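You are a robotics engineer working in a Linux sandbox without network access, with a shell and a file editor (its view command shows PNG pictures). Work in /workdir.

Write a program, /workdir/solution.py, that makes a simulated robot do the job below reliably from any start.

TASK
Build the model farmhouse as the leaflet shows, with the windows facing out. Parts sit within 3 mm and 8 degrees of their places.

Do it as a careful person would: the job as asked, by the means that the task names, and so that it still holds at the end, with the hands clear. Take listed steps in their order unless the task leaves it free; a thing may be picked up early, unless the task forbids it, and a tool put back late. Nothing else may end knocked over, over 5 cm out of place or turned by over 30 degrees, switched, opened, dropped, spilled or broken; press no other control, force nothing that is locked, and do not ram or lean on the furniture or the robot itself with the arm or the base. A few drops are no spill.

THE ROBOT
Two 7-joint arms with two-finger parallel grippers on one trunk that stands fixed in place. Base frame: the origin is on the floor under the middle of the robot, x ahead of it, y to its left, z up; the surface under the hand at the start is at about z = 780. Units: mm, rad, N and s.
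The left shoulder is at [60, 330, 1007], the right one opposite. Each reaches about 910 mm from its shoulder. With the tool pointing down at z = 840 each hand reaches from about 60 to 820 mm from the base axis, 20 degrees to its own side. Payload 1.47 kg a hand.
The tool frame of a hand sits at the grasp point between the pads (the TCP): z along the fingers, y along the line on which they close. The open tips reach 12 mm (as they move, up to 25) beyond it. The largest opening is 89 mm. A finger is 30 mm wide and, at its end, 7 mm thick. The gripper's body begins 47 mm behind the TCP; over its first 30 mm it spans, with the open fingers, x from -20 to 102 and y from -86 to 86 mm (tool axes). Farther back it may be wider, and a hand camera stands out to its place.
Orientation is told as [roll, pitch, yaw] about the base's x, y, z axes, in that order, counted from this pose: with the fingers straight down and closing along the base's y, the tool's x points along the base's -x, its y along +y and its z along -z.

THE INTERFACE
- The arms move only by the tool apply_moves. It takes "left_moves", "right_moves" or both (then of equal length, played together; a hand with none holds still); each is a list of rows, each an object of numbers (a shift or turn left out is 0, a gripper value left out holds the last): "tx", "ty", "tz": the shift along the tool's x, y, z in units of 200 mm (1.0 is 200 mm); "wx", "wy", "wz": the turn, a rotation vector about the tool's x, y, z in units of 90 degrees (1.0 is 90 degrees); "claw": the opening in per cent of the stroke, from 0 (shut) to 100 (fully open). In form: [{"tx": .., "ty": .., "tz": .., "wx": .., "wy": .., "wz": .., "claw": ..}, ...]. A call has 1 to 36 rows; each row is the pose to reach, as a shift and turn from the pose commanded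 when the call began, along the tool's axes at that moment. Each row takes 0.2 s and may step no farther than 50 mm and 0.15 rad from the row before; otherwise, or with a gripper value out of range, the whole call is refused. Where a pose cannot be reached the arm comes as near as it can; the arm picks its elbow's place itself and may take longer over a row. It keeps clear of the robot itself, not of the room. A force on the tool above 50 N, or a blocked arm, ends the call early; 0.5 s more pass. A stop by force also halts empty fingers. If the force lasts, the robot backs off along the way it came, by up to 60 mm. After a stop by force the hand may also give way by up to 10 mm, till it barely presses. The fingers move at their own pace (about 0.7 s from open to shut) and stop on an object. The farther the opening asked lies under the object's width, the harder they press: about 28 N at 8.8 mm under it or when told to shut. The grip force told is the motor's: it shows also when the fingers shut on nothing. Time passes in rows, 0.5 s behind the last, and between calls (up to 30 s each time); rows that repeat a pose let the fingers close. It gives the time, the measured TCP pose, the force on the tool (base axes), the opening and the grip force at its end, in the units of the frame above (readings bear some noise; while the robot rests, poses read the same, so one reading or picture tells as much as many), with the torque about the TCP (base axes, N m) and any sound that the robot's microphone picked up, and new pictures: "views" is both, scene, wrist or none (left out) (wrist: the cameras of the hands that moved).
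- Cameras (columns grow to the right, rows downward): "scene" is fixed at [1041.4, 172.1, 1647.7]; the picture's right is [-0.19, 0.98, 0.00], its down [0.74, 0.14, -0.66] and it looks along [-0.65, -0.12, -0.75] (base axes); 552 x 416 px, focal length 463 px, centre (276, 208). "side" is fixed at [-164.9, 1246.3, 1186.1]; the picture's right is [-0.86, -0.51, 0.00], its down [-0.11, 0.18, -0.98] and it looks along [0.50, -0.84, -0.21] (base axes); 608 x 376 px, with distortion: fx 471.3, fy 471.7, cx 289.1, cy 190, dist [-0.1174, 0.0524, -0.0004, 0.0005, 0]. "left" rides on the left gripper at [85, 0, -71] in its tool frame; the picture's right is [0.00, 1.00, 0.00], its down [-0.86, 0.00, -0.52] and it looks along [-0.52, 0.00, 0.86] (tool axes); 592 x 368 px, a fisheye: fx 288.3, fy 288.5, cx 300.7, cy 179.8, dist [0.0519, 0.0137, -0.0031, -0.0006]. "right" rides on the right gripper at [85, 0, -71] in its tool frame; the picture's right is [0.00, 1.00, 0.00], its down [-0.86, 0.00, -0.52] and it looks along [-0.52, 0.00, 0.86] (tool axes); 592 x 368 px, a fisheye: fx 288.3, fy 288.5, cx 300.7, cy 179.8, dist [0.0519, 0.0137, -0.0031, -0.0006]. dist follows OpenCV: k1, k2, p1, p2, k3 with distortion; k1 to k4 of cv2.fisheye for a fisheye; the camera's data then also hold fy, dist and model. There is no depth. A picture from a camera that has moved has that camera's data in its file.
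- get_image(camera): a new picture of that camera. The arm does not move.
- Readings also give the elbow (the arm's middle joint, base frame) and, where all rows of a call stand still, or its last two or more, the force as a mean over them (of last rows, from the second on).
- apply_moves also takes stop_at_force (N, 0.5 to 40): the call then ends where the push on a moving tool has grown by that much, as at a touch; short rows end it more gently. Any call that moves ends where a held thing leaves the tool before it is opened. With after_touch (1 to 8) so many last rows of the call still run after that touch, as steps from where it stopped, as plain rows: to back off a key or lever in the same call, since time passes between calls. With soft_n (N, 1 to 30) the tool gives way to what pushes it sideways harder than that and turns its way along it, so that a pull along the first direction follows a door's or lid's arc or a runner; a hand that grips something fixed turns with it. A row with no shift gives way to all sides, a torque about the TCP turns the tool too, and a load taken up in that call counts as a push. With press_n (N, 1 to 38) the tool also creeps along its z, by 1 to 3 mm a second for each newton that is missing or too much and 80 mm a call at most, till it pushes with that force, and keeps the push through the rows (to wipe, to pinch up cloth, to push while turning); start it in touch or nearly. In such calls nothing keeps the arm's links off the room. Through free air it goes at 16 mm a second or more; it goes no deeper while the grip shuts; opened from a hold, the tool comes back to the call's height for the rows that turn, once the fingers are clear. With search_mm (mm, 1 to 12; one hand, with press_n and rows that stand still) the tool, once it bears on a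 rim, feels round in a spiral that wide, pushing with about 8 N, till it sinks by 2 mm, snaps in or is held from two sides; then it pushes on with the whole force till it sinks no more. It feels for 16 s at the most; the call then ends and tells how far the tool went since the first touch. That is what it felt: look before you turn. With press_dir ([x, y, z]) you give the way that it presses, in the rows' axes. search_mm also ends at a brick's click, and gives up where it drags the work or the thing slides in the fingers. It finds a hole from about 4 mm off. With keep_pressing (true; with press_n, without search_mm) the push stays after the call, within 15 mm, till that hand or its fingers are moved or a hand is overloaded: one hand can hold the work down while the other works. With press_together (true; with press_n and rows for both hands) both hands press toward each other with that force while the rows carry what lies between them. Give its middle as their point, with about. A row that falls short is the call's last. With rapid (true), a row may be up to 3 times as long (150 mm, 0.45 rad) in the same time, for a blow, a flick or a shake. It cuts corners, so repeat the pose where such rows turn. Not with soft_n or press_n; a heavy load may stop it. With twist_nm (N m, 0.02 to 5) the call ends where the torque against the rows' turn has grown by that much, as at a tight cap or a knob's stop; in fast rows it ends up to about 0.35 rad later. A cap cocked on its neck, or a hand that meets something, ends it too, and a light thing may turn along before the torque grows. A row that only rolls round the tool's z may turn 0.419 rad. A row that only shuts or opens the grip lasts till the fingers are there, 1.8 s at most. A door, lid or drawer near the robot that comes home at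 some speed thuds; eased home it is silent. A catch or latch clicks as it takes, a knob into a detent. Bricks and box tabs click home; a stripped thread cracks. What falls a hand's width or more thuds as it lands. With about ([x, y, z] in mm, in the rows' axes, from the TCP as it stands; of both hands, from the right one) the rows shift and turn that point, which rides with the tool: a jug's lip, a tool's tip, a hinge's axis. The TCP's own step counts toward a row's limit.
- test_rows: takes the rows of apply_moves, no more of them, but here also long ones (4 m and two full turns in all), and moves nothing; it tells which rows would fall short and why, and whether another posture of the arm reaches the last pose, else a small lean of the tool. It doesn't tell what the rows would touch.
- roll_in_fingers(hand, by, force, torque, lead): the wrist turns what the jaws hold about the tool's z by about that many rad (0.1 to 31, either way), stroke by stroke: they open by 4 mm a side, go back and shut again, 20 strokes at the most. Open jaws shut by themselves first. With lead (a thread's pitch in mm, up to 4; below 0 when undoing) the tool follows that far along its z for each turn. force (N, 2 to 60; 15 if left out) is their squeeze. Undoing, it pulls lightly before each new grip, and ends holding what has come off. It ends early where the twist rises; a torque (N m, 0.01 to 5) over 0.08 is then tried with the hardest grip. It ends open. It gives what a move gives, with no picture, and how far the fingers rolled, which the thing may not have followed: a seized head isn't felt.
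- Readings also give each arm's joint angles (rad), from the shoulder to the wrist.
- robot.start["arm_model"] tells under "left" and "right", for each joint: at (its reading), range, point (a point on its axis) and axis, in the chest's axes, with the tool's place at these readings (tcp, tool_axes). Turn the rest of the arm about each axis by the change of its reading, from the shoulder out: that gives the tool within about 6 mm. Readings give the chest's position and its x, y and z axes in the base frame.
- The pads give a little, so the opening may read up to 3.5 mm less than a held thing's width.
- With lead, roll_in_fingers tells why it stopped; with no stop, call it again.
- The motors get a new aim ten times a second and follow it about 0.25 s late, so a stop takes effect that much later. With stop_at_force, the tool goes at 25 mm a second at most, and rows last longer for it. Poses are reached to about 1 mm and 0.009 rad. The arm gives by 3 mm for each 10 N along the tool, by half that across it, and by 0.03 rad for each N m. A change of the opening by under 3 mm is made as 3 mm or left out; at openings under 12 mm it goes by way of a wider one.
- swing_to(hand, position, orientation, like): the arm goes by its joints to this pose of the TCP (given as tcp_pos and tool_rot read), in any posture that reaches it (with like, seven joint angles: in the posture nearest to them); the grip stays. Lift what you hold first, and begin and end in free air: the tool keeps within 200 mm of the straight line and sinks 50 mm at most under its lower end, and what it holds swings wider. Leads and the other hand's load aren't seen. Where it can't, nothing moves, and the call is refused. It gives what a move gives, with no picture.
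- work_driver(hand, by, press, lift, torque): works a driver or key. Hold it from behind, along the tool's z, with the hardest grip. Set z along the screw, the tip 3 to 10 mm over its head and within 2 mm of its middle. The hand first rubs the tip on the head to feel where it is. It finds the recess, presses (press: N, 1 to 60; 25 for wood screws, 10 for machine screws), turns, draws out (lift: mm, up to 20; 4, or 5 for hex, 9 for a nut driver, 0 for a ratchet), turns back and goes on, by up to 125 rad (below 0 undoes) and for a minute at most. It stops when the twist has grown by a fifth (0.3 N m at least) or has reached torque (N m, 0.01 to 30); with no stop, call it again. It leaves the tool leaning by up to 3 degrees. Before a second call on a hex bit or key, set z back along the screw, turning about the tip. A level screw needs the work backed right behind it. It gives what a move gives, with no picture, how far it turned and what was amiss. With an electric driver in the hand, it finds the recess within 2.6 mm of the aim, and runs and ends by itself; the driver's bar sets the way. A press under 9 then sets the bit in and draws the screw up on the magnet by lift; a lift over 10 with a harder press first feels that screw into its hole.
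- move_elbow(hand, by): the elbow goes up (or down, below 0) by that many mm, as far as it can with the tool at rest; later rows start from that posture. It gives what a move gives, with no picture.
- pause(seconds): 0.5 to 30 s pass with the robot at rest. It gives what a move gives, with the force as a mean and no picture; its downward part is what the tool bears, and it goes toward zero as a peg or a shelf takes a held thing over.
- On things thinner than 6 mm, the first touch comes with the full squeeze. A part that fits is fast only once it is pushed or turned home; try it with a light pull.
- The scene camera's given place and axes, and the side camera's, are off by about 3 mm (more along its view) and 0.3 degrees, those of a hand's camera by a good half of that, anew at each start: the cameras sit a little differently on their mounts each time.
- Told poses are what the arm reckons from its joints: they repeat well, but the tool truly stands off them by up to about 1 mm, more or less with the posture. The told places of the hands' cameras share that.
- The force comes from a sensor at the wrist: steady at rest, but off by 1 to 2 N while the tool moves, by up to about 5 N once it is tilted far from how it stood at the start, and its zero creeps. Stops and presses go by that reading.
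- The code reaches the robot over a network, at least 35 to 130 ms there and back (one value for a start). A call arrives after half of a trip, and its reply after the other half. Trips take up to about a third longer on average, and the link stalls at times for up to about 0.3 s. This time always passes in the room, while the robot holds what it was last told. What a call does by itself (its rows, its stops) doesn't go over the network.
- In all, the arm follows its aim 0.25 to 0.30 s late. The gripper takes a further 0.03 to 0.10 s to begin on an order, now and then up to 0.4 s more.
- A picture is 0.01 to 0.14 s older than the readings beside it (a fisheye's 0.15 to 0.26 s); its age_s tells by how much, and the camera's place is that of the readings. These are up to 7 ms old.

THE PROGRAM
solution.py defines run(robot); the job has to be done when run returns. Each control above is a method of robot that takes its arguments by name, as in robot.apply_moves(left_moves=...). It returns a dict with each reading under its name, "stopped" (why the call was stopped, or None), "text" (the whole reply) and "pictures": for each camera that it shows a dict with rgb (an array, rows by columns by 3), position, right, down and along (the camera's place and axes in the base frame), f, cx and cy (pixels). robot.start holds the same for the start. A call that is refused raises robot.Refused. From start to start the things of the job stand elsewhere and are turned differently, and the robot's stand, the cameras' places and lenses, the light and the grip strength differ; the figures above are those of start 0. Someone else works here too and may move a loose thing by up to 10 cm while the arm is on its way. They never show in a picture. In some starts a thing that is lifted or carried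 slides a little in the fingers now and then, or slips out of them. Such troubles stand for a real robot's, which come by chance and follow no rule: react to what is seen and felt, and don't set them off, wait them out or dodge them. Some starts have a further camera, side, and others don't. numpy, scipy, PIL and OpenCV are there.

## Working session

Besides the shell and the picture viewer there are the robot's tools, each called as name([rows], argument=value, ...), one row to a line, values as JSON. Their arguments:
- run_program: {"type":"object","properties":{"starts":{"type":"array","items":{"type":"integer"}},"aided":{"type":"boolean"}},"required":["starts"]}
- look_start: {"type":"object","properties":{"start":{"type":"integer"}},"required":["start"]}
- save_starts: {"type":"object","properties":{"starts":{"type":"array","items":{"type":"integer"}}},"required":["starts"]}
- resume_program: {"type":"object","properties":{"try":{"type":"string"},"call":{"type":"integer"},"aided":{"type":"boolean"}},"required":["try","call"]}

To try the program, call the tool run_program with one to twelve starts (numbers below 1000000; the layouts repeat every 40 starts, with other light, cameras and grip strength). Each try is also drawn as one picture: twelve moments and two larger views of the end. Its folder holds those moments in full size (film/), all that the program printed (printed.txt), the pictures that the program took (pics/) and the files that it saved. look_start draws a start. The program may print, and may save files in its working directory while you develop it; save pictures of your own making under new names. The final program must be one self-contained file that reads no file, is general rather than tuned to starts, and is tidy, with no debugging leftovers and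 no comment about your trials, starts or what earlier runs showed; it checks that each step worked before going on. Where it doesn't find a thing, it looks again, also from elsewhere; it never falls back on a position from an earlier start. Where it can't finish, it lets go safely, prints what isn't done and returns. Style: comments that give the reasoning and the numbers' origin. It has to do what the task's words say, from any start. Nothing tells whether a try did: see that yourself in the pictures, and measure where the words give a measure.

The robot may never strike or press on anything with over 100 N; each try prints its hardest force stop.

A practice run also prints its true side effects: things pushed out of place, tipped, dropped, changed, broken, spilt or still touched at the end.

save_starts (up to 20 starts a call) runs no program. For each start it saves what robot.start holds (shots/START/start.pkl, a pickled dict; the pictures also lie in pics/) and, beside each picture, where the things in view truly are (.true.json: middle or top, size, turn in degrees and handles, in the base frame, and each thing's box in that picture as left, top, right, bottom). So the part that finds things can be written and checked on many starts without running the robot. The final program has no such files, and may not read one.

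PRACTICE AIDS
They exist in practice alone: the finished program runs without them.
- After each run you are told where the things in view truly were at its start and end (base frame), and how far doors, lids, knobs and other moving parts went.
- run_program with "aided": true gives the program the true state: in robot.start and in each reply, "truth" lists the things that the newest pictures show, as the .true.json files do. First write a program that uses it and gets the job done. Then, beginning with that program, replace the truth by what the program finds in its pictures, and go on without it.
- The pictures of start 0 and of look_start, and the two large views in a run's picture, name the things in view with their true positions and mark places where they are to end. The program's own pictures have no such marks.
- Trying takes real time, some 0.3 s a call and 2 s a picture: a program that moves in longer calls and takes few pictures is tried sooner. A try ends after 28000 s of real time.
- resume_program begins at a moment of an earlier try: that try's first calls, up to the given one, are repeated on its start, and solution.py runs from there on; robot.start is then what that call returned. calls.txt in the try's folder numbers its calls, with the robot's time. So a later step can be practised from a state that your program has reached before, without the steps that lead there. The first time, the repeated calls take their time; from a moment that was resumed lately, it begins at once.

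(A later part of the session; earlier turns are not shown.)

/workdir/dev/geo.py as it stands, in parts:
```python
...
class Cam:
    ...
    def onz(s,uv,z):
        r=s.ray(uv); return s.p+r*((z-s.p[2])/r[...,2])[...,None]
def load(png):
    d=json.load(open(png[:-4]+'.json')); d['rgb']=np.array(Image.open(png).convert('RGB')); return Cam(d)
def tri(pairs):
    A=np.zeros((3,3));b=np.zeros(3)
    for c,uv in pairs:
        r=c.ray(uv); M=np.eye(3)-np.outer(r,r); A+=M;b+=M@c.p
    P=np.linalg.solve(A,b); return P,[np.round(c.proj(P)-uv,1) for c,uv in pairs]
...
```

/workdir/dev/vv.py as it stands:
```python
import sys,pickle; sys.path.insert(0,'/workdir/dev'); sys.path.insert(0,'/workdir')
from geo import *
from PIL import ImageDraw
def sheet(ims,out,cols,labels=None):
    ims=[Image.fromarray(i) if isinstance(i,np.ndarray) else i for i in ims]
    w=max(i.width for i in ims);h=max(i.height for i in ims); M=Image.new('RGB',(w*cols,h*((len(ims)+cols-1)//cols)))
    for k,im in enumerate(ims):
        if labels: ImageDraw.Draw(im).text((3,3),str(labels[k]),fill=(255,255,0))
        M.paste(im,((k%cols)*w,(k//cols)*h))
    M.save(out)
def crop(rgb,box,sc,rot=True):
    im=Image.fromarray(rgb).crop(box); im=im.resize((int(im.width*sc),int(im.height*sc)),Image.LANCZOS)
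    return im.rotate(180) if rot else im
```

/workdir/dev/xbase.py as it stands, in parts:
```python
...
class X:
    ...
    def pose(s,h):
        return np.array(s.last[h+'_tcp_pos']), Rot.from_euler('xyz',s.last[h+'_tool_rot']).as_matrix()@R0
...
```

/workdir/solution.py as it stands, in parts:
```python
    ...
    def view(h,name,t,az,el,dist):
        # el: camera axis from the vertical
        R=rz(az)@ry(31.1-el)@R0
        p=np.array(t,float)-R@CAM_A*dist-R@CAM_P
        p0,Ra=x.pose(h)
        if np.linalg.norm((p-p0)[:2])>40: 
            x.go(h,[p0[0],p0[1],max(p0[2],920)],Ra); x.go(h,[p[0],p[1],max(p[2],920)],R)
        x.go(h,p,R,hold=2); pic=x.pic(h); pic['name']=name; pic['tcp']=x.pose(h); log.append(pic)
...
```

View /workdir/pics/m1.png

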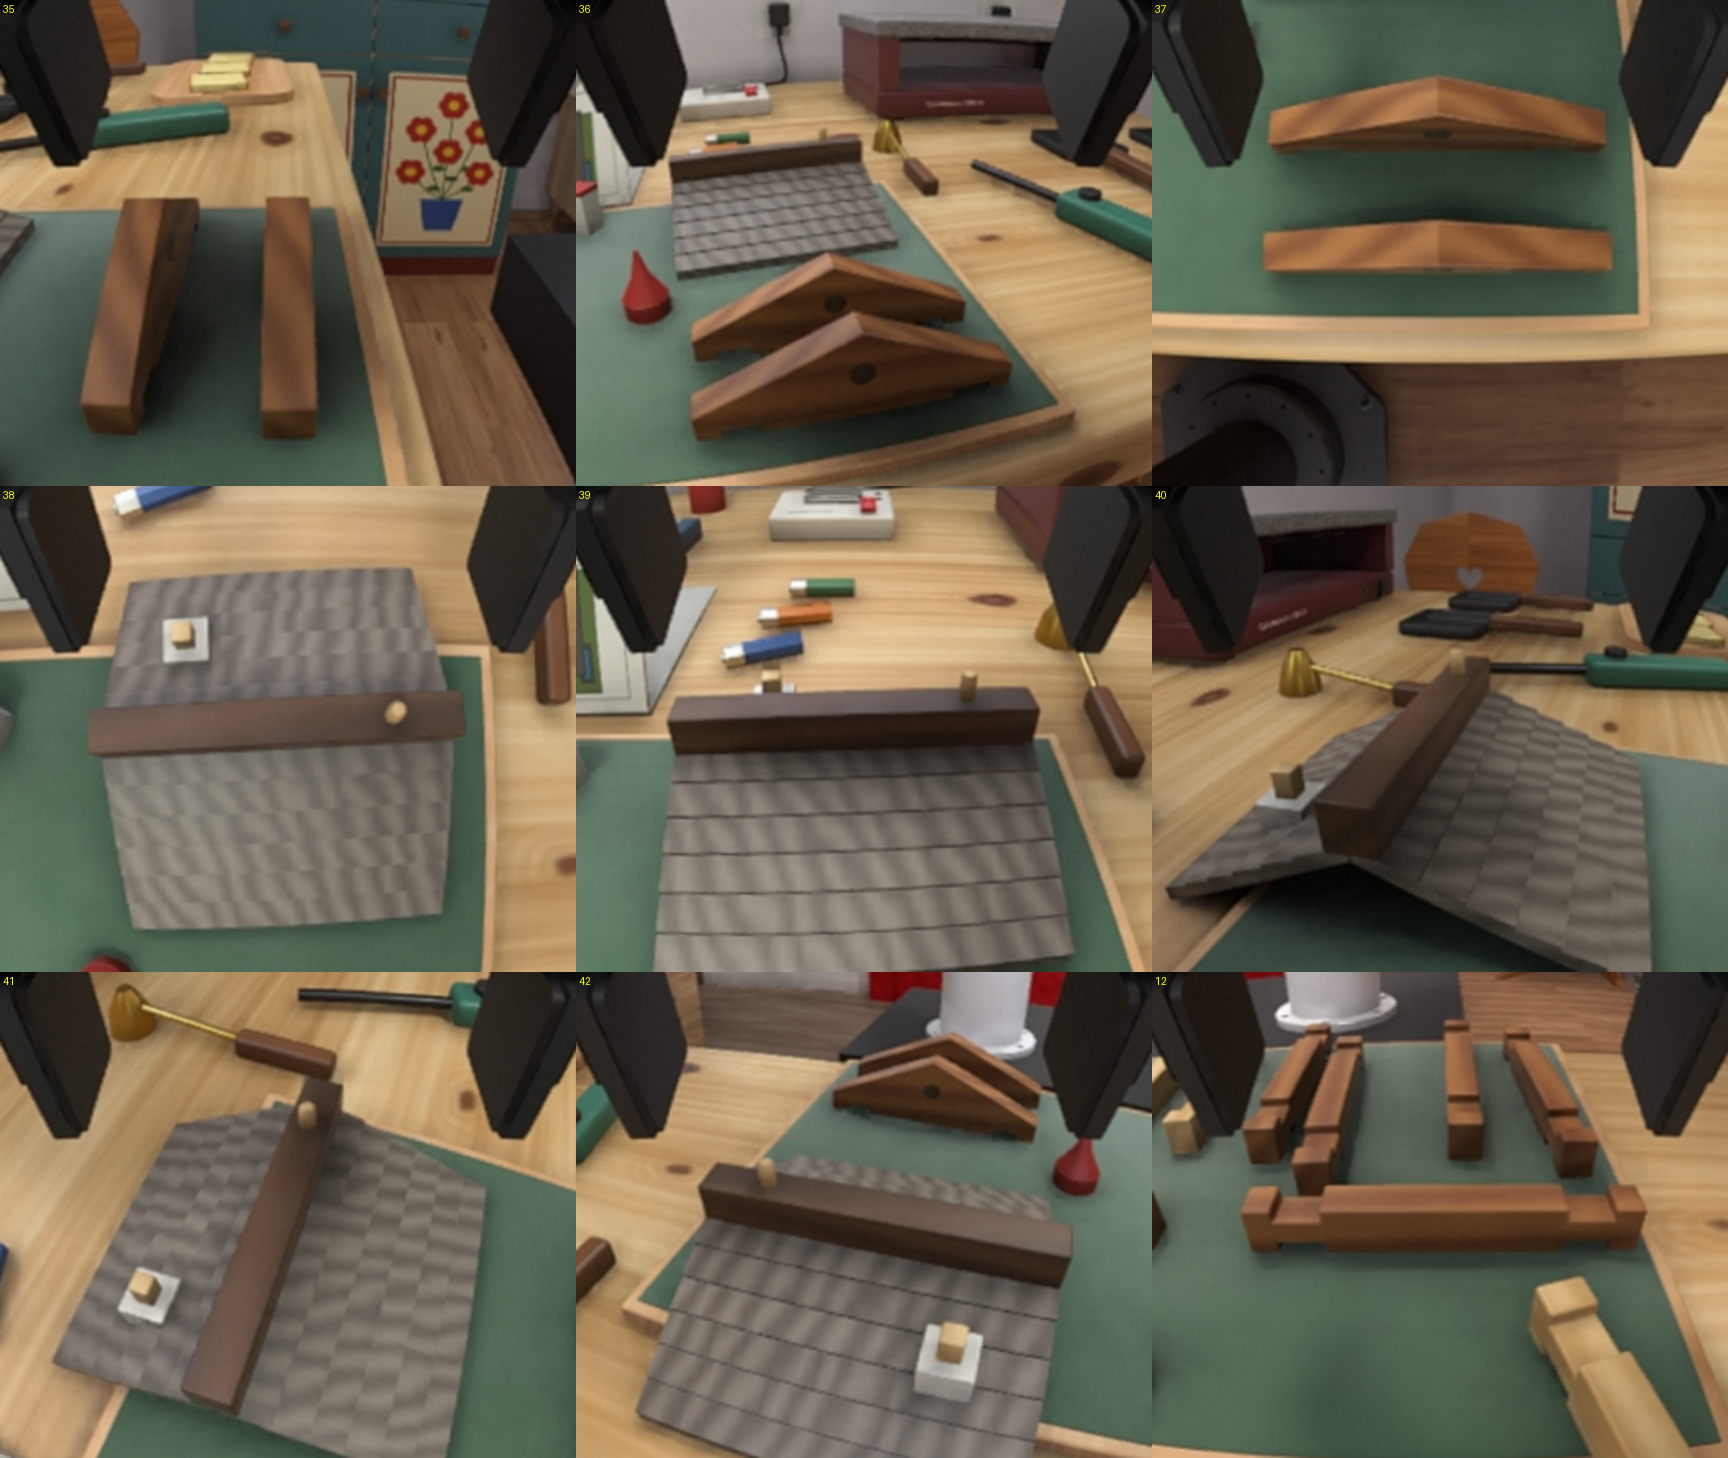

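```bash
cd /workdir; python3 - <<'E'
import sys; sys.path.insert(0,'dev')
from vv import *
L=pickle.load(open('runs/005_start0/views.pkl','rb')); C=[Cam(p) for p in L]
def u2(i,x,y):  # from m2 sheet coordinates
    k=i-19; x-=(k%4)*442; y-=(k//4)*364; return (C[i],np.array([385-x/2.6,250-y/2.6])-0.5)
def u3(i,x,y):
    k=[35,36,37,38,39,40,41,42,12].index(i); x-=(k%3)*576; y-=(k//3)*486; return (C[i],np.array([460-x/1.8,320-y/1.8])-0.5)
def u1(i,x,y):
    k=[1,3,4,5,6,10,13,14,15,16,17,18].index(i); x-=(k%3)*580; y-=(k//3)*435; return (C[i],np.array([500-x/1.45,330-y/1.45])-0.5)
def t(n,*a):
    P,e=tri(a); print(n,P.round(1),np.abs(e).max())
t('turret pin',u2(19,187,55),u2(20,640,41),u2(21,1074,125))
t('turret disc',u2(19,187,102),u2(20,640,84),u2(21,1077,133))
t('spire tip',u2(32,635,1141),u2(33,1075,1211),u2(34,1520,1165))
t('spire rim',u2(32,637,1260),u2(33,1080,1234),u2(34,1523,1300))
t('chim top',u2(29,1061,844),u2(30,1504,807),u2(31,174,1215))
t('chim c1',u2(29,1081,876),u2(30,1440,813),u2(31,102,1236))
t('chim c2',u2(29,1133,832),u2(30,1523,826),u2(31,192,1285))
t('hole1',u2(26,1455,572),u2(27,123,910))
print(C[27].onz(u2(27,123,910)[1],792),C[27].onz(u2(27,311,911)[1],792))
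t('roofpin',u3(38,396,709),u3(39,969,675),u3(41,306,1106),u3(42,766,1163))
t('sqpin',u3(38,181,630),u3(40,1288,768),u3(41,144,1282),u3(42,954,1329))
t('sqseat',u3(38,186,638),u3(41,149,1295),u3(42,949,1350))
t('ridge a',u3(38,90,712),u3(41,183,1391),u3(40,1316,801),u3(42,1071,1253))
t('ridge b',u3(38,89,752),u3(41,229,1406),u3(40,1369,808),u3(39,668,719))
t('ridge c',u3(38,466,733),u3(41,343,1085),u3(39,1039,707))
t('eave a',u3(38,130,583),u3(41,55,1361),u3(40,1167,889))
t('eave b',u3(38,411,569),u3(41,175,1124),u3(42,638,1408))
t('eave c',u3(38,442,913),u3(41,487,1188),u3(39,1073,951))
t('ridge bottom',u3(40,1375,856),u3(39,674,753))
t('under apex',u3(40,1348,862),u3(41,222,1405))
t('gable apex',u3(36,857,320),u3(37,1438,270))
t('gable end',u3(36,691,405),u3(37,1264,268),u3(35,316,411))
t('lawn FL',u1(14,665,1229),u1(15,1268,1194),u1(18,1563,1720))
t('lawn FR',u1(14,1072,1229),u1(15,1629,1193),u1(18,1549,1366),u1(13,535,1240))
t('lawn BL',u1(18,1281,1719),u1(16,37,1584))
t('ledge L',u1(14,782,1176),u1(15,1371,1173),u1(18,1544,1599))
t('ledge R',u1(14,955,1176),u1(15,1529,1173),u1(18,1538,1448))
t('pin L',u1(14,817,1135),u1(15,1401,1146),u1(18,1516,1568),u1(13,235,1111))
t('pin R',u1(14,921,1135),u1(15,1498,1146),u1(18,1512,1472),u1(13,344,1110))
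t('sill FL',u1(14,737,1131),u1(15,1323,1136),u1(18,1510,1648))
t('white FL',u1(14,778,1112),u1(15,1360,1111),u1(18,1481,1613))
t('white BL',u1(14,798,970),u1(15,1367,927),u1(18,1284,1612))
t('rec a',u1(14,1004,1122),u1(15,1583,1086),u1(13,435,1157))
t('rec b',u1(14,1054,1208),u1(15,1615,1172),u1(13,507,1223))
t('wall foot',u1(13,172,1177),u1(17,903,1678),u1(16,222,1658))
E
```

```text
turret pin [349.3 132.9 830.8] 2.7
turret disc [349.4 132.8 821.8] 2.5
spire tip [ 398.6 -232.3  824.9] 2.2
spire rim [ 398.6 -232.1  797.9] 2.3
chim top [ 514.3 -174.7  821.7] 2.1
chim c1 [ 510.5 -162.1  821.9] 2.5
chim c2 [ 501.7 -178.3  822.8] 2.7
hole1 [377.2 -79.4 794. ] 0.0
[377.24353539 -79.10539979 792.        ] [ 396.13669828 -114.03333246  792.        ]
roofpin [ 513.2 -346.7  847.4] 2.4
sqpin [ 544.9 -272.2  825.6] 3.0
sqseat [ 545.3 -272.1  816.4] 2.1
ridge a [ 513.7 -242.3  837.1] 2.5
ridge b [ 500.3 -243.8  837.2] 1.7
ridge c [ 506.6 -373.   838.5] 1.4
eave a [ 581.9 -239.5  785.9] 1.5
eave b [ 587.4 -368.   789. ] 2.1
eave c [ 434.7 -376.9  798.1] 1.4
ridge bottom [ 499.2 -243.5  823.4] 0.4
under apex [ 506.1 -244.9  818.3] 3.5
gable apex [ 304.9 -321.   836.4] 1.4
gable end [ 306.7 -258.6  803.8] 6.4
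lawn FL [373.9 150.  803.3] 1.5
lawn FR [373.9 -42.2 802.5] 2.8
lawn BL [518.  151.3 801.4] 0.8
ledge L [391.4  87.4 837.2] 2.0
ledge R [391.4  20.6 837.2] 2.3
pin L [404.4  73.9 845. ] 1.7
pin R [404.5  34.5 845.1] 1.3
sill FL [407.1 106.4 843.8] 1.9
white FL [418.1  92.  839.1] 1.5
white BL [501.5  92.1 839.5] 1.7
rec a [433.3 -16.8 799.6] 0.4
rec b [386.8 -35.8 798.8] 1.0
wall foot [417.  105.7 802.9] 2.5
```

```bash
cd /workdir; mkdir -p src; cat > src/a_geometry.py <<'E'
import itertools

import cv2
import numpy as np
from scipy import ndimage
from scipy.spatial import ConvexHull
from scipy.spatial.transform import Rotation

# ----------------------------------------------------------------------------------------------
# Geometry. A pose is a 4 x 4 matrix; lengths are mm, angles are degrees unless said otherwise.
# ----------------------------------------------------------------------------------------------
X, Y, Z = np.eye(3)


def turn(axis, degrees):
    T = np.eye(4)
    T[:3, :3] = cv2.Rodrigues(np.radians(degrees) * np.asarray(axis, float))[0]
    return T


def shift(x=0.0, y=0.0, z=0.0):
    T = np.eye(4)
    T[:3, 3] = x, y, z
    return T


def inv(T):
    out = np.eye(4)
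    out[:3, :3] = T[:3, :3].T
    out[:3, 3] = -T[:3, 3] @ T[:3, :3]
    return out


def apply(T, points):
    return np.asarray(points) @ T[:3, :3].T + T[:3, 3]


def unit(v):
    v = np.asarray(v, float)
    return v / np.maximum(np.linalg.norm(v, axis=-1, keepdims=True), 1e-9)


def dot(a, b):
    return np.einsum('...i,...i->...', a, b)


def rotvec(R):
    return Rotation.from_matrix(R[:3, :3]).as_rotvec()


def nudge(T, step):
    """T shifted by step[:3] and turned about its own origin by step[3:] (rad), in outer axes."""
    out = T.copy()
    out[:3, :3] = cv2.Rodrigues(np.asarray(step[3:], float))[0] @ T[:3, :3]
    out[:3, 3] += step[:3]
    return out


def difference(A, B):
    """The step that nudges B onto A."""
    return np.concatenate([A[:3, 3] - B[:3, 3], rotvec(A[:3, :3] @ B[:3, :3].T)])


def apart(A, B):
    step = difference(A, B)
    return np.linalg.norm(step[:3]), np.degrees(np.linalg.norm(step[3:]))


def box(x, y, z, paint):
    """A single number stands for a range that is even about zero."""
    ranges = [(-r, r) if np.isscalar(r) else r for r in (x, y, z)]
    return np.array(list(itertools.product(*ranges)), float), paint


def prism(outline_xz, y, paint):
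    ends = (-y, y) if np.isscalar(y) else y
    return np.array([(x, e, z) for x, z in outline_xz for e in ends], float), paint


def lathe(profile_rz, paint, x=0.0, y=0.0, sides=20):
    angles = np.arange(sides) * 2 * np.pi / sides
    return np.array([(x + r * np.cos(a), y + r * np.sin(a), z)
                     for r, z in profile_rz for a in angles]), paint


class Solid:
    """A union of convex pieces, each given as (corners, paint), for ray and distance queries."""

    def __init__(self, pieces):
        self.pieces = pieces
        self.hulls = [ConvexHull(corners) for corners, _ in pieces]
        planes = [h.equations[np.unique(h.equations.round(4) + 0.0, axis=0, return_index=True)[1]]
                  for h in self.hulls]
        self.starts = np.cumsum([0] + [len(p) for p in planes[:-1]])
        self.planes = np.vstack(planes).astype(np.float32)
        self.corners = np.vstack([corners for corners, _ in pieces])
        self.low, self.high = self.corners.min(0), self.corners.max(0)
        self.middle = (self.low + self.high) / 2
        self.radius = np.linalg.norm(self.corners - self.middle, axis=1).max()

    def gaps(self, points):
        """Distance of each point from each piece (below 0 inside; too small off a corner)."""
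        heights = self.planes[:, :3] @ points.T.astype(np.float32) + self.planes[:, 3:]
        return np.maximum.reduceat(heights, self.starts).T

    def hides(self, eye, points):
        """Which of the points have a piece between them and the eye."""
        hidden = np.zeros(len(points), bool)
        rays = points - eye
        nearest = np.clip(rays @ (self.middle - eye) / dot(rays, rays), 0, 1)
        close = np.linalg.norm(eye + nearest[:, None] * rays - self.middle, axis=1) < self.radius
        if close.any():
            slope = self.planes[:, :3] @ rays[close].T.astype(np.float32)
            slope[np.abs(slope) < 1e-6] = 1e-6
            crossing = -(self.planes[:, :3] @ eye.astype(np.float32) + self.planes[:, 3])[:, None] / slope
            enter = np.maximum.reduceat(np.where(slope < 0, crossing, 0), self.starts)
            leave = np.minimum.reduceat(np.where(slope > 0, crossing, 1), self.starts)
            hidden[close] = (np.maximum(enter, 0) < np.minimum(leave, 1)).any(0)
        return hidden


class Shape(Solid):
    """A solid with sample points on its edges (to fit it to pictures) and on its faces."""

    def __init__(self, pieces, spacing=2.5):
        super().__init__(pieces)
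        self.paints = np.array([paint for _, paint in pieces])
        self._sample_edges(spacing)
        self._sample_faces(spacing)

    def _cover(self, points, owner):
        """The other piece that each point lies in, or -1."""
        gaps = self.gaps(points)
        gaps[np.arange(len(points)), owner] = 1
        return np.where(gaps.min(1) < 0, gaps.argmin(1), -1)

    def _sample_edges(self, spacing):
        rows, first = [], 0
        for k, hull in enumerate(self.hulls):
            for i, j in {(min(i, j), max(i, j)) for i, near in enumerate(hull.neighbors) for j in near}:
                normals = hull.equations[[i, j], :3]
                if normals[0] @ normals[1] > 0.9999:
                    continue
                a, b = np.intersect1d(hull.simplices[i], hull.simplices[j])
                along = hull.points[b] - hull.points[a]
                inward, widths = [], []
                for plane, other in ((hull.equations[i], normals[1]), (hull.equations[j], normals[0])):
                    way = unit(np.cross(plane[:3], along))
                    inward.append(-way if way @ other > 0 else way)
                    face = hull.points[np.abs(hull.points @ plane[:3] + plane[3]) < 1e-3]
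                    widths.append(((face - hull.points[a]) @ inward[-1]).max())
                count = max(1, round(np.linalg.norm(along) / spacing))
                rows += [(first + a, first + b, (n + 0.5) / count, k, normals, inward, widths) for n in range(count)]
            first += len(hull.points)
        a, b, share, owner, normals, inward, widths = map(np.array, zip(*rows))
        points = self.corners[a] + share[:, None] * (self.corners[b] - self.corners[a])
        # An edge shows where both its faces lie bare, or where one runs into another paint.
        cover = np.stack([self._cover(points + 0.1 * normals[:, f] + 0.15 * inward[:, f], owner) for f in (0, 1)], 1)
        bare = cover < 0
        seam = (bare.sum(1) == 1) & (self.paints[cover.max(1)] != self.paints[owner])
        keep = bare.all(1) | seam
        self.edge_ends, self.edge_share = np.stack([a, b], 1)[keep], share[keep]
        self.edge, self.edge_way = points[keep], unit(self.corners[b] - self.corners[a])[keep]
        self.edge_normals, self.edge_widths = normals[keep], widths[keep]
        self.edge_bare, self.edge_paint = bare[keep], self.paints[owner[keep]]
        self.edge_out = unit((normals * bare[..., None]).sum(1))[keep]
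        self.edge_sharp = dot(normals[:, 0], normals[:, 1])[keep] < np.cos(np.radians(33))

    def _sample_faces(self, spacing):
        random = np.random.default_rng(0)
        points, normals, owner = [], [], []
        for k, hull in enumerate(self.hulls):
            corners = hull.points[hull.simplices]
            area = np.linalg.norm(np.cross(corners[:, 1] - corners[:, 0], corners[:, 2] - corners[:, 0]), axis=1) / 2
            count = int(area.sum() / (1.2 * spacing) ** 2) + 4
            face = np.searchsorted(np.cumsum(area), (np.arange(count) + 0.5) / count * area.sum())
            points.append(np.einsum('ij,ijk->ik', random.dirichlet((1, 1, 1), count), corners[face]))
            normals.append(hull.equations[face, :3])
            owner.append(np.full(count, k))
        points, normals, owner = map(np.concatenate, (points, normals, owner))
        keep = self._cover(points + 0.1 * normals, owner) < 0
        self.face, self.face_normal, self.face_paint = points[keep], normals[keep], self.paints[owner[keep]]


E
cat > src/c_view.py <<'E'
# ----------------------------------------------------------------------------------------------
# Pictures, and fitting a shape's edges to them.
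# ----------------------------------------------------------------------------------------------
class View:
    """One picture of a hand camera. mount corrects the told place of the camera; blockers are
    the (solid, pose) pairs of the robot and its load that may stand in the picture."""

    def __init__(self, picture, mount=np.eye(4), blockers=()):
        axes = np.array([picture['right'], picture['down'], picture['along']]).T
        self.told = shift(*picture['position'])
        self.told[:3, :3] = Rotation.from_matrix(axes).as_matrix()
        self.focal = np.array([picture['f'], picture['fy']])
        # Told centres count from the picture's corner, array indices from the first pixel's middle.
        self.centre = np.array([picture['cx'], picture['cy']]) - 0.5
        self.dist = np.array(picture['dist'])
        self.rgb = np.asarray(picture['rgb'], np.float32)
        self.size = np.array(self.rgb.shape[1::-1])
        self.smooth = cv2.GaussianBlur(self.rgb, (0, 0), 0.7)
        self.slopes = [cv2.Scharr(self.smooth, cv2.CV_32F, 1 - k, k, scale=1 / 32) for k in (0, 1)]
        self.blockers = list(blockers)
        self.remount(mount)

    def remount(self, mount):
        self.pose = self.told @ mount
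        self.eye = self.pose[:3, 3]

    def project(self, points):
        """OpenCV's fisheye model."""
        q = (points - self.eye) @ self.pose[:3, :3]
        off_axis = np.maximum(np.hypot(q[..., 0], q[..., 1]), 1e-9)
        angle = np.minimum(np.arctan2(off_axis, q[..., 2]), 1.5)
        a2, k = angle * angle, self.dist
        scale = angle * (1 + a2 * (k[0] + a2 * (k[1] + a2 * (k[2] + a2 * k[3])))) / off_axis
        return q[..., :2] * scale[..., None] * self.focal + self.centre

    def sees(self, points, others=(), border=4):
        pixels = self.project(points)
        seen = ((pixels > border) & (pixels < self.size - 1 - border)).all(-1)
        for solid, T in [*self.blockers, *others]:
            if seen.any():
                back = inv(T)
                seen[seen] = ~solid.hides(apply(back, self.eye), apply(back, points[seen]))
        return seen


def sample(image, pixels):
    flat = pixels.reshape(len(pixels), -1, 2).astype(np.float32)
    values = cv2.remap(image, flat, None, cv2.INTER_LINEAR, borderMode=cv2.BORDER_REPLICATE)
    return values.reshape(pixels.shape[:-1] + image.shape[2:])


def visible_edges(shape, T, view, others):
    """The edge samples that should show in the picture, and which of them lie on the outline."""
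    to_eye = apply(inv(T), view.eye) - shape.edge
    distance = np.linalg.norm(to_eye, axis=1, keepdims=True)
    facing = np.einsum('ifk,ik->if', shape.edge_normals, to_eye / distance)
    front = (facing > 0) & shape.edge_bare
    outline = front.sum(1) == 1
    # The two edges of a face that looks under 2.5 px wide blur into one: keep the outer one only.
    sliver = (front & (facing * shape.edge_widths * view.focal[0] / distance < 2.5)).any(1)
    index = np.flatnonzero(outline | (front.all(1) & shape.edge_sharp & ~sliver))
    lifted = apply(T, shape.edge[index] + 0.4 * shape.edge_out[index])
    index = index[view.sees(lifted, [(shape, T), *others])]
    return index, outline[index], (sliver & shape.edge_sharp)[index]


def match_edges(shape, T, view, visible, reach):
    """Looks across each visible edge sample, up to reach px, for the picture's edge. Gives the
    points, how many px they move across the edge per mm, the px to go, and a weight of 0 to 1."""
    index, outline, sliver = visible
    points = apply(T, shape.edge[index])
    pixels = view.project(points)
    per_mm = (view.project(points[:, None] + 0.1 * np.eye(3)) - pixels[:, None]) / 0.1
    along = np.einsum('ik,ikj->ij', shape.edge_way[index] @ T[:3, :3].T, per_mm)
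    end_on = np.linalg.norm(along, axis=1) < 0.2 * np.linalg.norm(per_mm, axis=(1, 2))
    along = unit(along)
    across = along[:, ::-1] * [1, -1]
    steps = np.arange(-np.ceil(reach) - 1, np.ceil(reach) + 1.1, 0.5)
    grid = (pixels[:, None, None] + steps[:, None, None] * across[:, None, None]
            + np.array([-1.0, 1.0])[:, None] * along[:, None, None])
    dx, dy = (sample(slope, grid).mean(2) for slope in view.slopes)
    slope_across = np.linalg.norm(dx * across[:, None, :1] + dy * across[:, None, 1:], axis=2)
    slope_along = np.linalg.norm(dx * along[:, None, :1] + dy * along[:, None, 1:], axis=2)
    # Contrast counts against the local brightness, so that dark parts and dim rooms score alike.
    light = sample(view.smooth, grid[:, :, 0]).mean(2) + 30
    contrast = np.maximum(slope_across - 1.5 * slope_along - 1.0, 0) / light
    before, here, after = slope_across[:, :-2], slope_across[:, 1:-1], slope_across[:, 2:]
    strength = np.where((here >= before) & (here > after), contrast[:, 1:-1], 0)
    strength = strength / (strength + 0.04)
    best = (strength * np.exp(-(steps[1:-1] / reach) ** 2)).argmax(1)
    a, b, c, strength = (v[np.arange(len(best)), best] for v in (before, here, after, strength))
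    offset = steps[1:-1][best] + 0.25 * (a - c) / np.minimum(a - 2 * b + c, -1e-6) * (strength > 0)
    weight = strength * np.where(outline, 1, 0.6) * np.where(sliver, 0.4, 1) * ~end_on
    return points, np.einsum('ikj,ij->ik', per_mm, across), offset, weight


def twist_rows(points, per_mm, origin):
    """How the edge offsets change with a nudge about origin."""
    return np.hstack([per_mm, np.cross(points - origin, per_mm)])


E
cat > dev/param.py <<'E'
"""parametric part models for measuring"""
import numpy as np
from a_geometry import *
def beam(p,paint,L,n0,n1):
    w,h,c=p['bw'],p['bh'],p['core']
    return [box(n0,w,h,paint)]+[box((s*n0,s*n1),w,c,paint) for s in(-1,1)]+[box((s*n1,s*L),w,h,paint) for s in (-1,1)]
def moved(pieces,T): return [(apply(T,c),m) for c,m in pieces]
def short(p): return beam(p,'pine',p['sL'],p['s0'],p['s1'])
def long_(p): return beam(p,'larch',p['lL'],p['l0'],p['l1'])
def window(p): return long_(p)+[box((s*p['wx']-p['ww'],s*p['wx']+p['ww']),(-7.5,-p['bw']),(p['wz0'],p['wz1']),'white') for s in(-1,1)]
def gable(p):
    return [prism([(-p['gL'],p['gn']),(-p['gL'],p['ge']),(0,p['ga']),(p['gL'],p['ge']),(p['gL'],p['gn'])],p['gw'],'larch'),box(p['l0'],p['gw'],(0,p['gn']),'larch')]+[box((s*p['l1'],s*p['gL']),p['gw'],(0,p['gn']),'larch') for s in(-1,1)]
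def trough(p): return [box(p['tx'],p['ty'],(0,p['tz']),'stone'),box(p['twx'],p['twy'],(p['tz'],p['tz']+.3),'water')]
def chimney(p): return [box(p['cb'],p['cb'],(0,p['cz0']),'white'),box(p['cc'],p['cc'],(p['cz0'],p['cz1']),'red')]
def spire(p): return [lathe([(p['pr'],0),(p['pr'],p['pz0']),(p['pr1'],p['pz1'])],'red'),lathe([(p['pr1'],p['pz1']),(p['pr2'],p['pz2'])],'red')]
def turret(p): return [lathe([(p['ur'],0),(p['ur'],p['uz0'])],'larch'),lathe([(p['ur1'],p['uz0']),(p['ur1'],p['uz1'])],'larch'),lathe([(p['ur'],p['uz1']),(p['ur'],p['uz2'])],'larch'),lathe([(p['up'],p['uz2']),(p['up'],p['uz3'])],'pine',sides=12)]
def balcony(p):
    x,y0,y1,f,h,t=p['ax'],p['ay0'],p['ay1'],p['af'],p['ah'],p['at']
    return [box(x,(y0,y1),(0,f),'dark'),box(x,(y0,y0+p['at2']),(f,h),'dark')]+[box((s*(x-t),s*x),(y0+p['at2'],y1),(f,h),'dark') for s in(-1,1)]+[lathe([(p['ahr'],f),(p['ahr'],f+.3)],'hole',s*p['ahx'],p['ahy'],12) for s in (-1,1)]
def roof(p):
    # ridge along y, pin toward -y, chimney seat toward +x,+y
    ps=[prism([(0,p['rz0']),(0,p['rz1']),(s*p['rx1'],p['re1']),(s*p['rx0'],p['re0'])],p['ry'],'slate') for s in(-1,1)]
    ps+=[box(p['rw'],p['ryr'],(p['rb'],p['rt']),'dark'),lathe([(p['rp'],p['rt']),(p['rp'],p['rpz'])],'pine',0,p['rpy'],12)]
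    cx,cy=p['rcx'],p['rcy']
    ps+=[box((cx-p['rs'],cx+p['rs']),(cy-p['rs'],cy+p['rs']),(15,p['rsz']),'white'),box((cx-p['rq'],cx+p['rq']),(cy-p['rq'],cy+p['rq']),(p['rsz'],p['rqz']),'pine')]
    return ps
def base(p):
    # origin: middle of the walls at the foot; front is -y; trough side +x
    x0,x1,y0,y1,t=p['bx0'],p['bx1'],p['by0'],p['by1'],p['bt']
    ps=[box((x0,x1),(y0,y1),(0,t),'lawn'),box(p['hx'],p['hy'],(t,p['hz']),'white')]
    for s in(-1,1): ps+=moved(short(p),shift(s*p['sx'],0,p['sz'])@turn(Z,90))
    ps+=[box(p['ex'],(p['ey'],-p['hy']),(p['ez0'],p['ez1']),'dark')]
    ps+=[lathe([(p['epr'],p['ez1']),(p['epr'],p['epz'])],'pine',s*p['epx'],p['epy'],12) for s in(-1,1)]
    ps+=[box((p['qx0'],p['qx1']),(p['qy0'],p['qy1']),(t,t+.3),'pit')]
    return ps
P0=dict(bw=7,bh=9,core=4.5,sL=54,s0=28,s1=44,lL=64,l0=38,l1=54,wx=19,ww=5.5,wz0=-6,wz1=6,gL=64,gn=4.5,ge=13,ga=40,gw=7,
 tx=9,ty=23,tz=18,twx=6,twy=20,cb=8,cc=9,cz0=29,cz1=32,pr=11,pz0=9,pr1=4,pz1=22,pr2=1,pz2=35,ur=9.5,uz0=10,ur1=8,uz1=28,uz2=32,up=2.5,uz3=41,
 ax=34,ay0=-10,ay1=10,af=3,ah=22,at=3,at2=3,ahr=3,ahx=20,ahy=1,
 rz0=30,rz1=34.5,rx1=77,re1=4,rx0=75.5,re0=0,ry=65,rw=7,ryr=65,rb=32,rt=47,rp=2.5,rpz=56,rpy=-40,rcx=35,rcy=35,rs=8,rsz=27,rq=3.5,rqz=36,
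 bx0=-97,bx1=99,by0=-87,by1=61,bt=12,hx=52,hy=42,hz=48,sx=46,sz=48,ex=34,ey=-68,ez0=44,ez1=48,epr=2,epz=56,epx=20,epy=-55,qx0=71,qx1=91,qy0=-73,qy1=-25)
MAKE=dict(short=short,long=long_,window=window,gable=gable,trough=trough,chimney=chimney,spire=spire,turret=turret,balcony=balcony,roof=roof,base=base)
E
cat > dev/lib.py <<'E'
import sys,glob,pickle,time
sys.path[:0]=['/workdir/src','/workdir/dev']
for _f in sorted(glob.glob('/workdir/src/[a-z]_*.py')): exec(compile(open(_f).read(),_f,'exec'))
from PIL import Image, ImageDraw
from vv import sheet
def overlay(view,items,others=(),box=None,sc=3,centre=None,half=(80,60),match=False,gain=1.0,rot=True):
    if box is None:
        if centre is None: centre=apply(items[0][1],items[0][0].middle)
        c=view.project(np.array(centre,float)); box=(int(c[0]-half[0]),int(c[1]-half[1]),int(c[0]-half[0])+2*half[0],int(c[1]-half[1])+2*half[1])
    im=Image.fromarray(np.clip(view.rgb*gain,0,255).astype(np.uint8)).crop(box); im=im.resize((int(im.width*sc),int(im.height*sc)),Image.BICUBIC); d=ImageDraw.Draw(im)
    for k,(sh,T) in enumerate(items):
        vis=visible_edges(sh,T,view,[o for j,o in enumerate(items) if j!=k]+list(others))
        if len(vis[0])==0: continue
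        px=(view.project(apply(T,sh.edge[vis[0]]))+.5-box[:2])*sc
        for (u,v),o in zip(px,vis[1]):
            col=(0,255,255) if o else (255,0,255)
            d.rectangle([u-.5,v-.5,u+.5,v+.5],fill=col) if sc>=2 else d.point([u,v],fill=col)
    return im.rotate(180) if rot else im
E
cat > dev/measure.py <<'E'
import sys; sys.path.insert(0,'/workdir/dev')
from lib import *
import param
from param import MAKE,P0
L=pickle.load(open('/workdir/runs/005_start0/views.pkl','rb'))
fingers=Solid([box(17,(s*43,s*62),(-30,14),'k') for s in(-1,1)]+[box(20,(s*43,s*90),(-70,-20),'k') for s in(-1,1)])
V=[];hand=[]
for i,p in enumerate(L):
    T=shift(*p['tcp'][0]);T[:3,:3]=p['tcp'][1]; V.append(View(p,blockers=[(fingers,T)])); hand.append(0 if i<13 else 1)
def TT(x,y,z,a): return shift(x,y,z)@turn(Z,a)
objs=[['short',TT(358,202,798,0),range(6)],['short',TT(358,243,798,0),range(6)],['long',TT(358,366,798,0),[6,7,8,9,10,12]],['long',TT(357,448,798,0),[6,7,8,9,10,12]],['window',TT(467,440,798,-90),[9,10,11,12]],
['base',TT(460,54,789,-90),[0,1,2,5,13,14,15,16,17,18,21,22,23]],['turret',TT(349.3,132.9,789,0),[1,2,3,4,5,14,15,18,19,20,21]],['trough',TT(317,23,789,38),[16,17,18,22,23,24]],['balcony',TT(387,-96,789,119),[25,26,27,28]],
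['chimney',TT(514.3,-174.7,789,-28),[29,30,31]],['spire',TT(398.6,-232.2,789,0),[32,33,34,36]],['gable',TT(313,-321,789,-90),[35,36,37]],['gable',TT(354,-321,789,-90),[35,36,37,42]],['roof',TT(509,-307.5,790,2.8)@turn(Y,3.5),[38,39,40,41,42]]]
p=dict(P0); mount=[np.eye(4),np.eye(4)]; voff=np.zeros((len(V),3))
def setviews():
    for i,v in enumerate(V): v.remount(mount[hand[i]]); v.pose[:3,3]+=voff[i]
def solve(reach,dims):
    global p
    keys=list(p); nk=len(keys); no=len(objs); n=nk+6*no+12+3*len(V); H=np.zeros((n,n)); g=np.zeros(n)
    S={k:Shape(f(p)) for k,f in MAKE.items()}; rs=[]
    dC={}
    for k,f in MAKE.items():
        dC[k]=np.array([np.vstack([c for c,_ in f({**p,q:p[q]+1})])-S[k].corners for q in keys])
    for o,(k,T,vs) in enumerate(objs):
        sh=S[k]
        for i in vs:
            v=V[i]; vis=visible_edges(sh,T,v,[(S[a],b) for j,(a,b,_) in enumerate(objs) if j!=o])
            if len(vis[0])<5: continue
            P,pm,r,w=match_edges(sh,T,v,vis,reach); w=w/(1+(r/(0.35*reach))**2)/0.5**2
            J=np.zeros((len(P),n)); e=sh.edge_ends[vis[0]]; s=sh.edge_share[vis[0]][None,:,None]
            J[:,:nk]=np.einsum('qik,ik->iq',dC[k][:,e[:,0]]*(1-s)+dC[k][:,e[:,1]]*s,pm@T[:3,:3])
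            J[:,nk+6*o:nk+6*o+6]=twist_rows(P,pm,T[:3,3])
            tw=-twist_rows(P,pm,v.eye); R=v.told[:3,:3]; c=nk+6*no+6*hand[i]
            J[:,c:c+3]=tw[:,:3]@R; J[:,c+3:c+6]=tw[:,3:]@R; c=nk+6*no+12+3*i; J[:,c:c+3]=-pm
            H+=J.T@(J*w[:,None]); g+=J.T@(w*r); rs.append((w@r**2,w.sum()))
    pri=np.zeros(n); cur=np.zeros(n)
    pri[:nk]=1/dims**2; cur[:nk]=[p[q]-P0[q] for q in keys]
    for o,(k,T,vs) in enumerate(objs):
        c=nk+6*o; pri[c:c+6]=[.01,.01,.01,10,10,10]
        if k!='roof':
            z0=798 if k in('short','long','window') else 789
            pri[c+2]=1/.1**2; cur[c+2]=T[2,3]-z0; pri[c+3:c+5]=1e7; cur[c+3:c+5]=np.cross(Z,T[:3,2])[:2]
        if k in('turret','spire'): pri[c+5]=1e7
    for h in(0,1):
        c=nk+6*no+6*h; pri[c:c+6]=[.5]*3+[1/.004**2]*3; cur[c:c+6]=difference(mount[h],np.eye(4))
    pri[-3*len(V):]=1/.4**2; cur[-3*len(V):]=voff.ravel()
    x=np.linalg.solve(H+np.diag(pri),g-pri*cur)
    p={q:p[q]+x[j] for j,q in enumerate(keys)}
    for o in range(no): objs[o][1]=nudge(objs[o][1],x[nk+6*o:nk+6*o+6])
    for h in(0,1): mount[h]=nudge(mount[h],x[nk+6*no+6*h:][:6])
    voff[:]+=x[-3*len(V):].reshape(-1,3); setviews()
    rs=np.sum(rs,0); print(reach,dims,np.sqrt(rs[0]/rs[1]).round(3),rs[1].round())
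    return S
if __name__=='__main__':
    for reach,dims in [(8,.02),(6,.02),(5,.05),(4,.3),(4,1),(3,2),(3,2),(2,2),(2,2),(2,2)]: S=solve(reach,dims)
    S={k:Shape(f(p)) for k,f in MAKE.items()}
    print({k:round(float(v),1) for k,v in p.items()})
    for h in(0,1): print((difference(mount[h],np.eye(4))*[1,1,1,57.3,57.3,57.3]).round(2))
    print(voff.std(0),np.abs(voff).max())
    for k,T,_ in objs: print(k,T[:3,3].round(1),Rotation.from_matrix(T[:3,:3]).as_euler('xyz',True).round(1))
    pickle.dump((p,objs,mount,voff),open('/workdir/dev/meas.pkl','wb'))
    it=lambda o:[(S[objs[o][0]],objs[o][1])]
    sheet([overlay(V[i],it(o),half=(145,105),sc=2) for o,i in [(5,15),(5,17),(5,13),(13,38),(13,40),(13,42),(11,36),(4,10),(0,4)]],'/workdir/pics/m1.png',3)
    sheet([overlay(V[i],it(o),half=(55,50),sc=4,gain=1.3) for o,i in [(6,19),(7,23),(9,29),(10,34),(8,25),(8,26),(8,27),(8,28)]],'/workdir/pics/m2.png',4)
E
time python3 dev/measure.py
```

```text
8 0.02 1.819 31428.0
6 0.02 1.011 36031.0
5 0.05 0.801 36401.0
4 0.3 0.625 36284.0
4 1 0.514 39007.0
3 2 0.409 37472.0
3 2 0.403 37442.0
2 2 0.325 35004.0
2 2 0.318 35175.0
2 2 0.317 35215.0
{'bw': 6.7, 'bh': 8.3, 'core': 4.0, 'sL': 53.5, 's0': 27.9, 's1': 43.8, 'lL': 63.4, 'l0': 37.9, 'l1': 53.9, 'wx': 19.1, 'ww': 4.9, 'wz0': -6.5, 'wz1': 5.6, 'gL': 63.7, 'gn': 4.7, 'ge': 11.4, 'ga': 39.8, 'gw': 6.9, 'tx': 8.5, 'ty': 22.3, 'tz': 17.7, 'twx': 5.9, 'twy': 18.9, 'cb': 8.9, 'cc': 9.7, 'cz0': 29.0, 'cz1': 32.3, 'pr': 12.4, 'pz0': 9.1, 'pr1': 5.1, 'pz1': 20.8, 'pr2': 1.0, 'pz2': 34.7, 'ur': 10.0, 'uz0': 11.5, 'ur1': 9.0, 'uz1': 28.6, 'uz2': 32.6, 'up': 2.6, 'uz3': 41.3, 'ax': 35.7, 'ay0': -10.7, 'ay1': 10.8, 'af': 3.5, 'ah': 21.7, 'at': 3.6, 'at2': 3.6, 'ahr': 3.1, 'ahx': 20.0, 'ahy': 0.9, 'rz0': 30.6, 'rz1': 35.8, 'rx1': 77.9, 're1':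 1.7, 'rx0': 75.5, 're0': -2.8, 'ry': 65.8, 'rw': 7.7, 'ryr': 65.6, 'rb': 32.0, 'rt': 47.2, 'rp': 2.6, 'rpz': 57.2, 'rpy': -39.9, 'rcx': 37.9, 'rcy': 34.0, 'rs': 8.9, 'rsz': 27.5, 'rq': 3.8, 'rqz': 37.4, 'bx0': -97.7, 'bx1': 97.6, 'by0': -87.8, 'by1': 59.6, 'bt': 11.5, 'hx': 52.6, 'hy': 42.8, 'hz': 47.3, 'sx': 45.9, 'sz': 47.7, 'ex': 33.8, 'ey': -69.8, 'ez0': 42.8, 'ez1': 47.5, 'epr': 1.9, 'epz': 55.5, 'epx': 20.0, 'epy': -56.9, 'qx0': 69.8, 'qx1': 89.4, 'qy0': -75.8, 'qy1': -28.4}
[ 1.52 -1.22 -0.24  0.15 -0.06  0.19]
[ 1.28 -0.64 -0.84  0.09 -0.14  0.06]
[0.29656964 0.27173434 0.37359252] 1.5385987984758667
short [357.6 202.5 797.8] [0. 0. 0.]
short [357.6 243.3 797.8] [0. 0. 0.]
long [357.1 367.2 798. ] [0.  0.  0.1]
long [357.  449.  797.9] [ 0. -0. -0.]
window [466.7 440.1 798. ] [ -0.   -0.  -89.9]
base [460.8  55.  789. ] [ -0.    0.  -89.9]
turret [349.8 133.8 789.3] [-0.  0.  0.]
trough [316.1  23.9 789.1] [ 0.  -0.  37.3]
balcony [386.5 -95.8 789. ] [  0.   -0.  118.6]
chimney [ 514.8 -173.6  789. ] [ -0.    0.  -28.5]
spire [ 399.3 -231.4  789. ] [-0. -0.  0.]
gable [ 312.2 -320.6  789. ] [  0.   -0.  -89.9]
gable [ 359.1 -320.6  789. ] [  0.   -0.  -89.9]
roof [ 508.4 -307.4  789.2] [0.1 3.4 2.9]
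real	0m9.447s
user	0m14.880s
sys	0m0.833s
```

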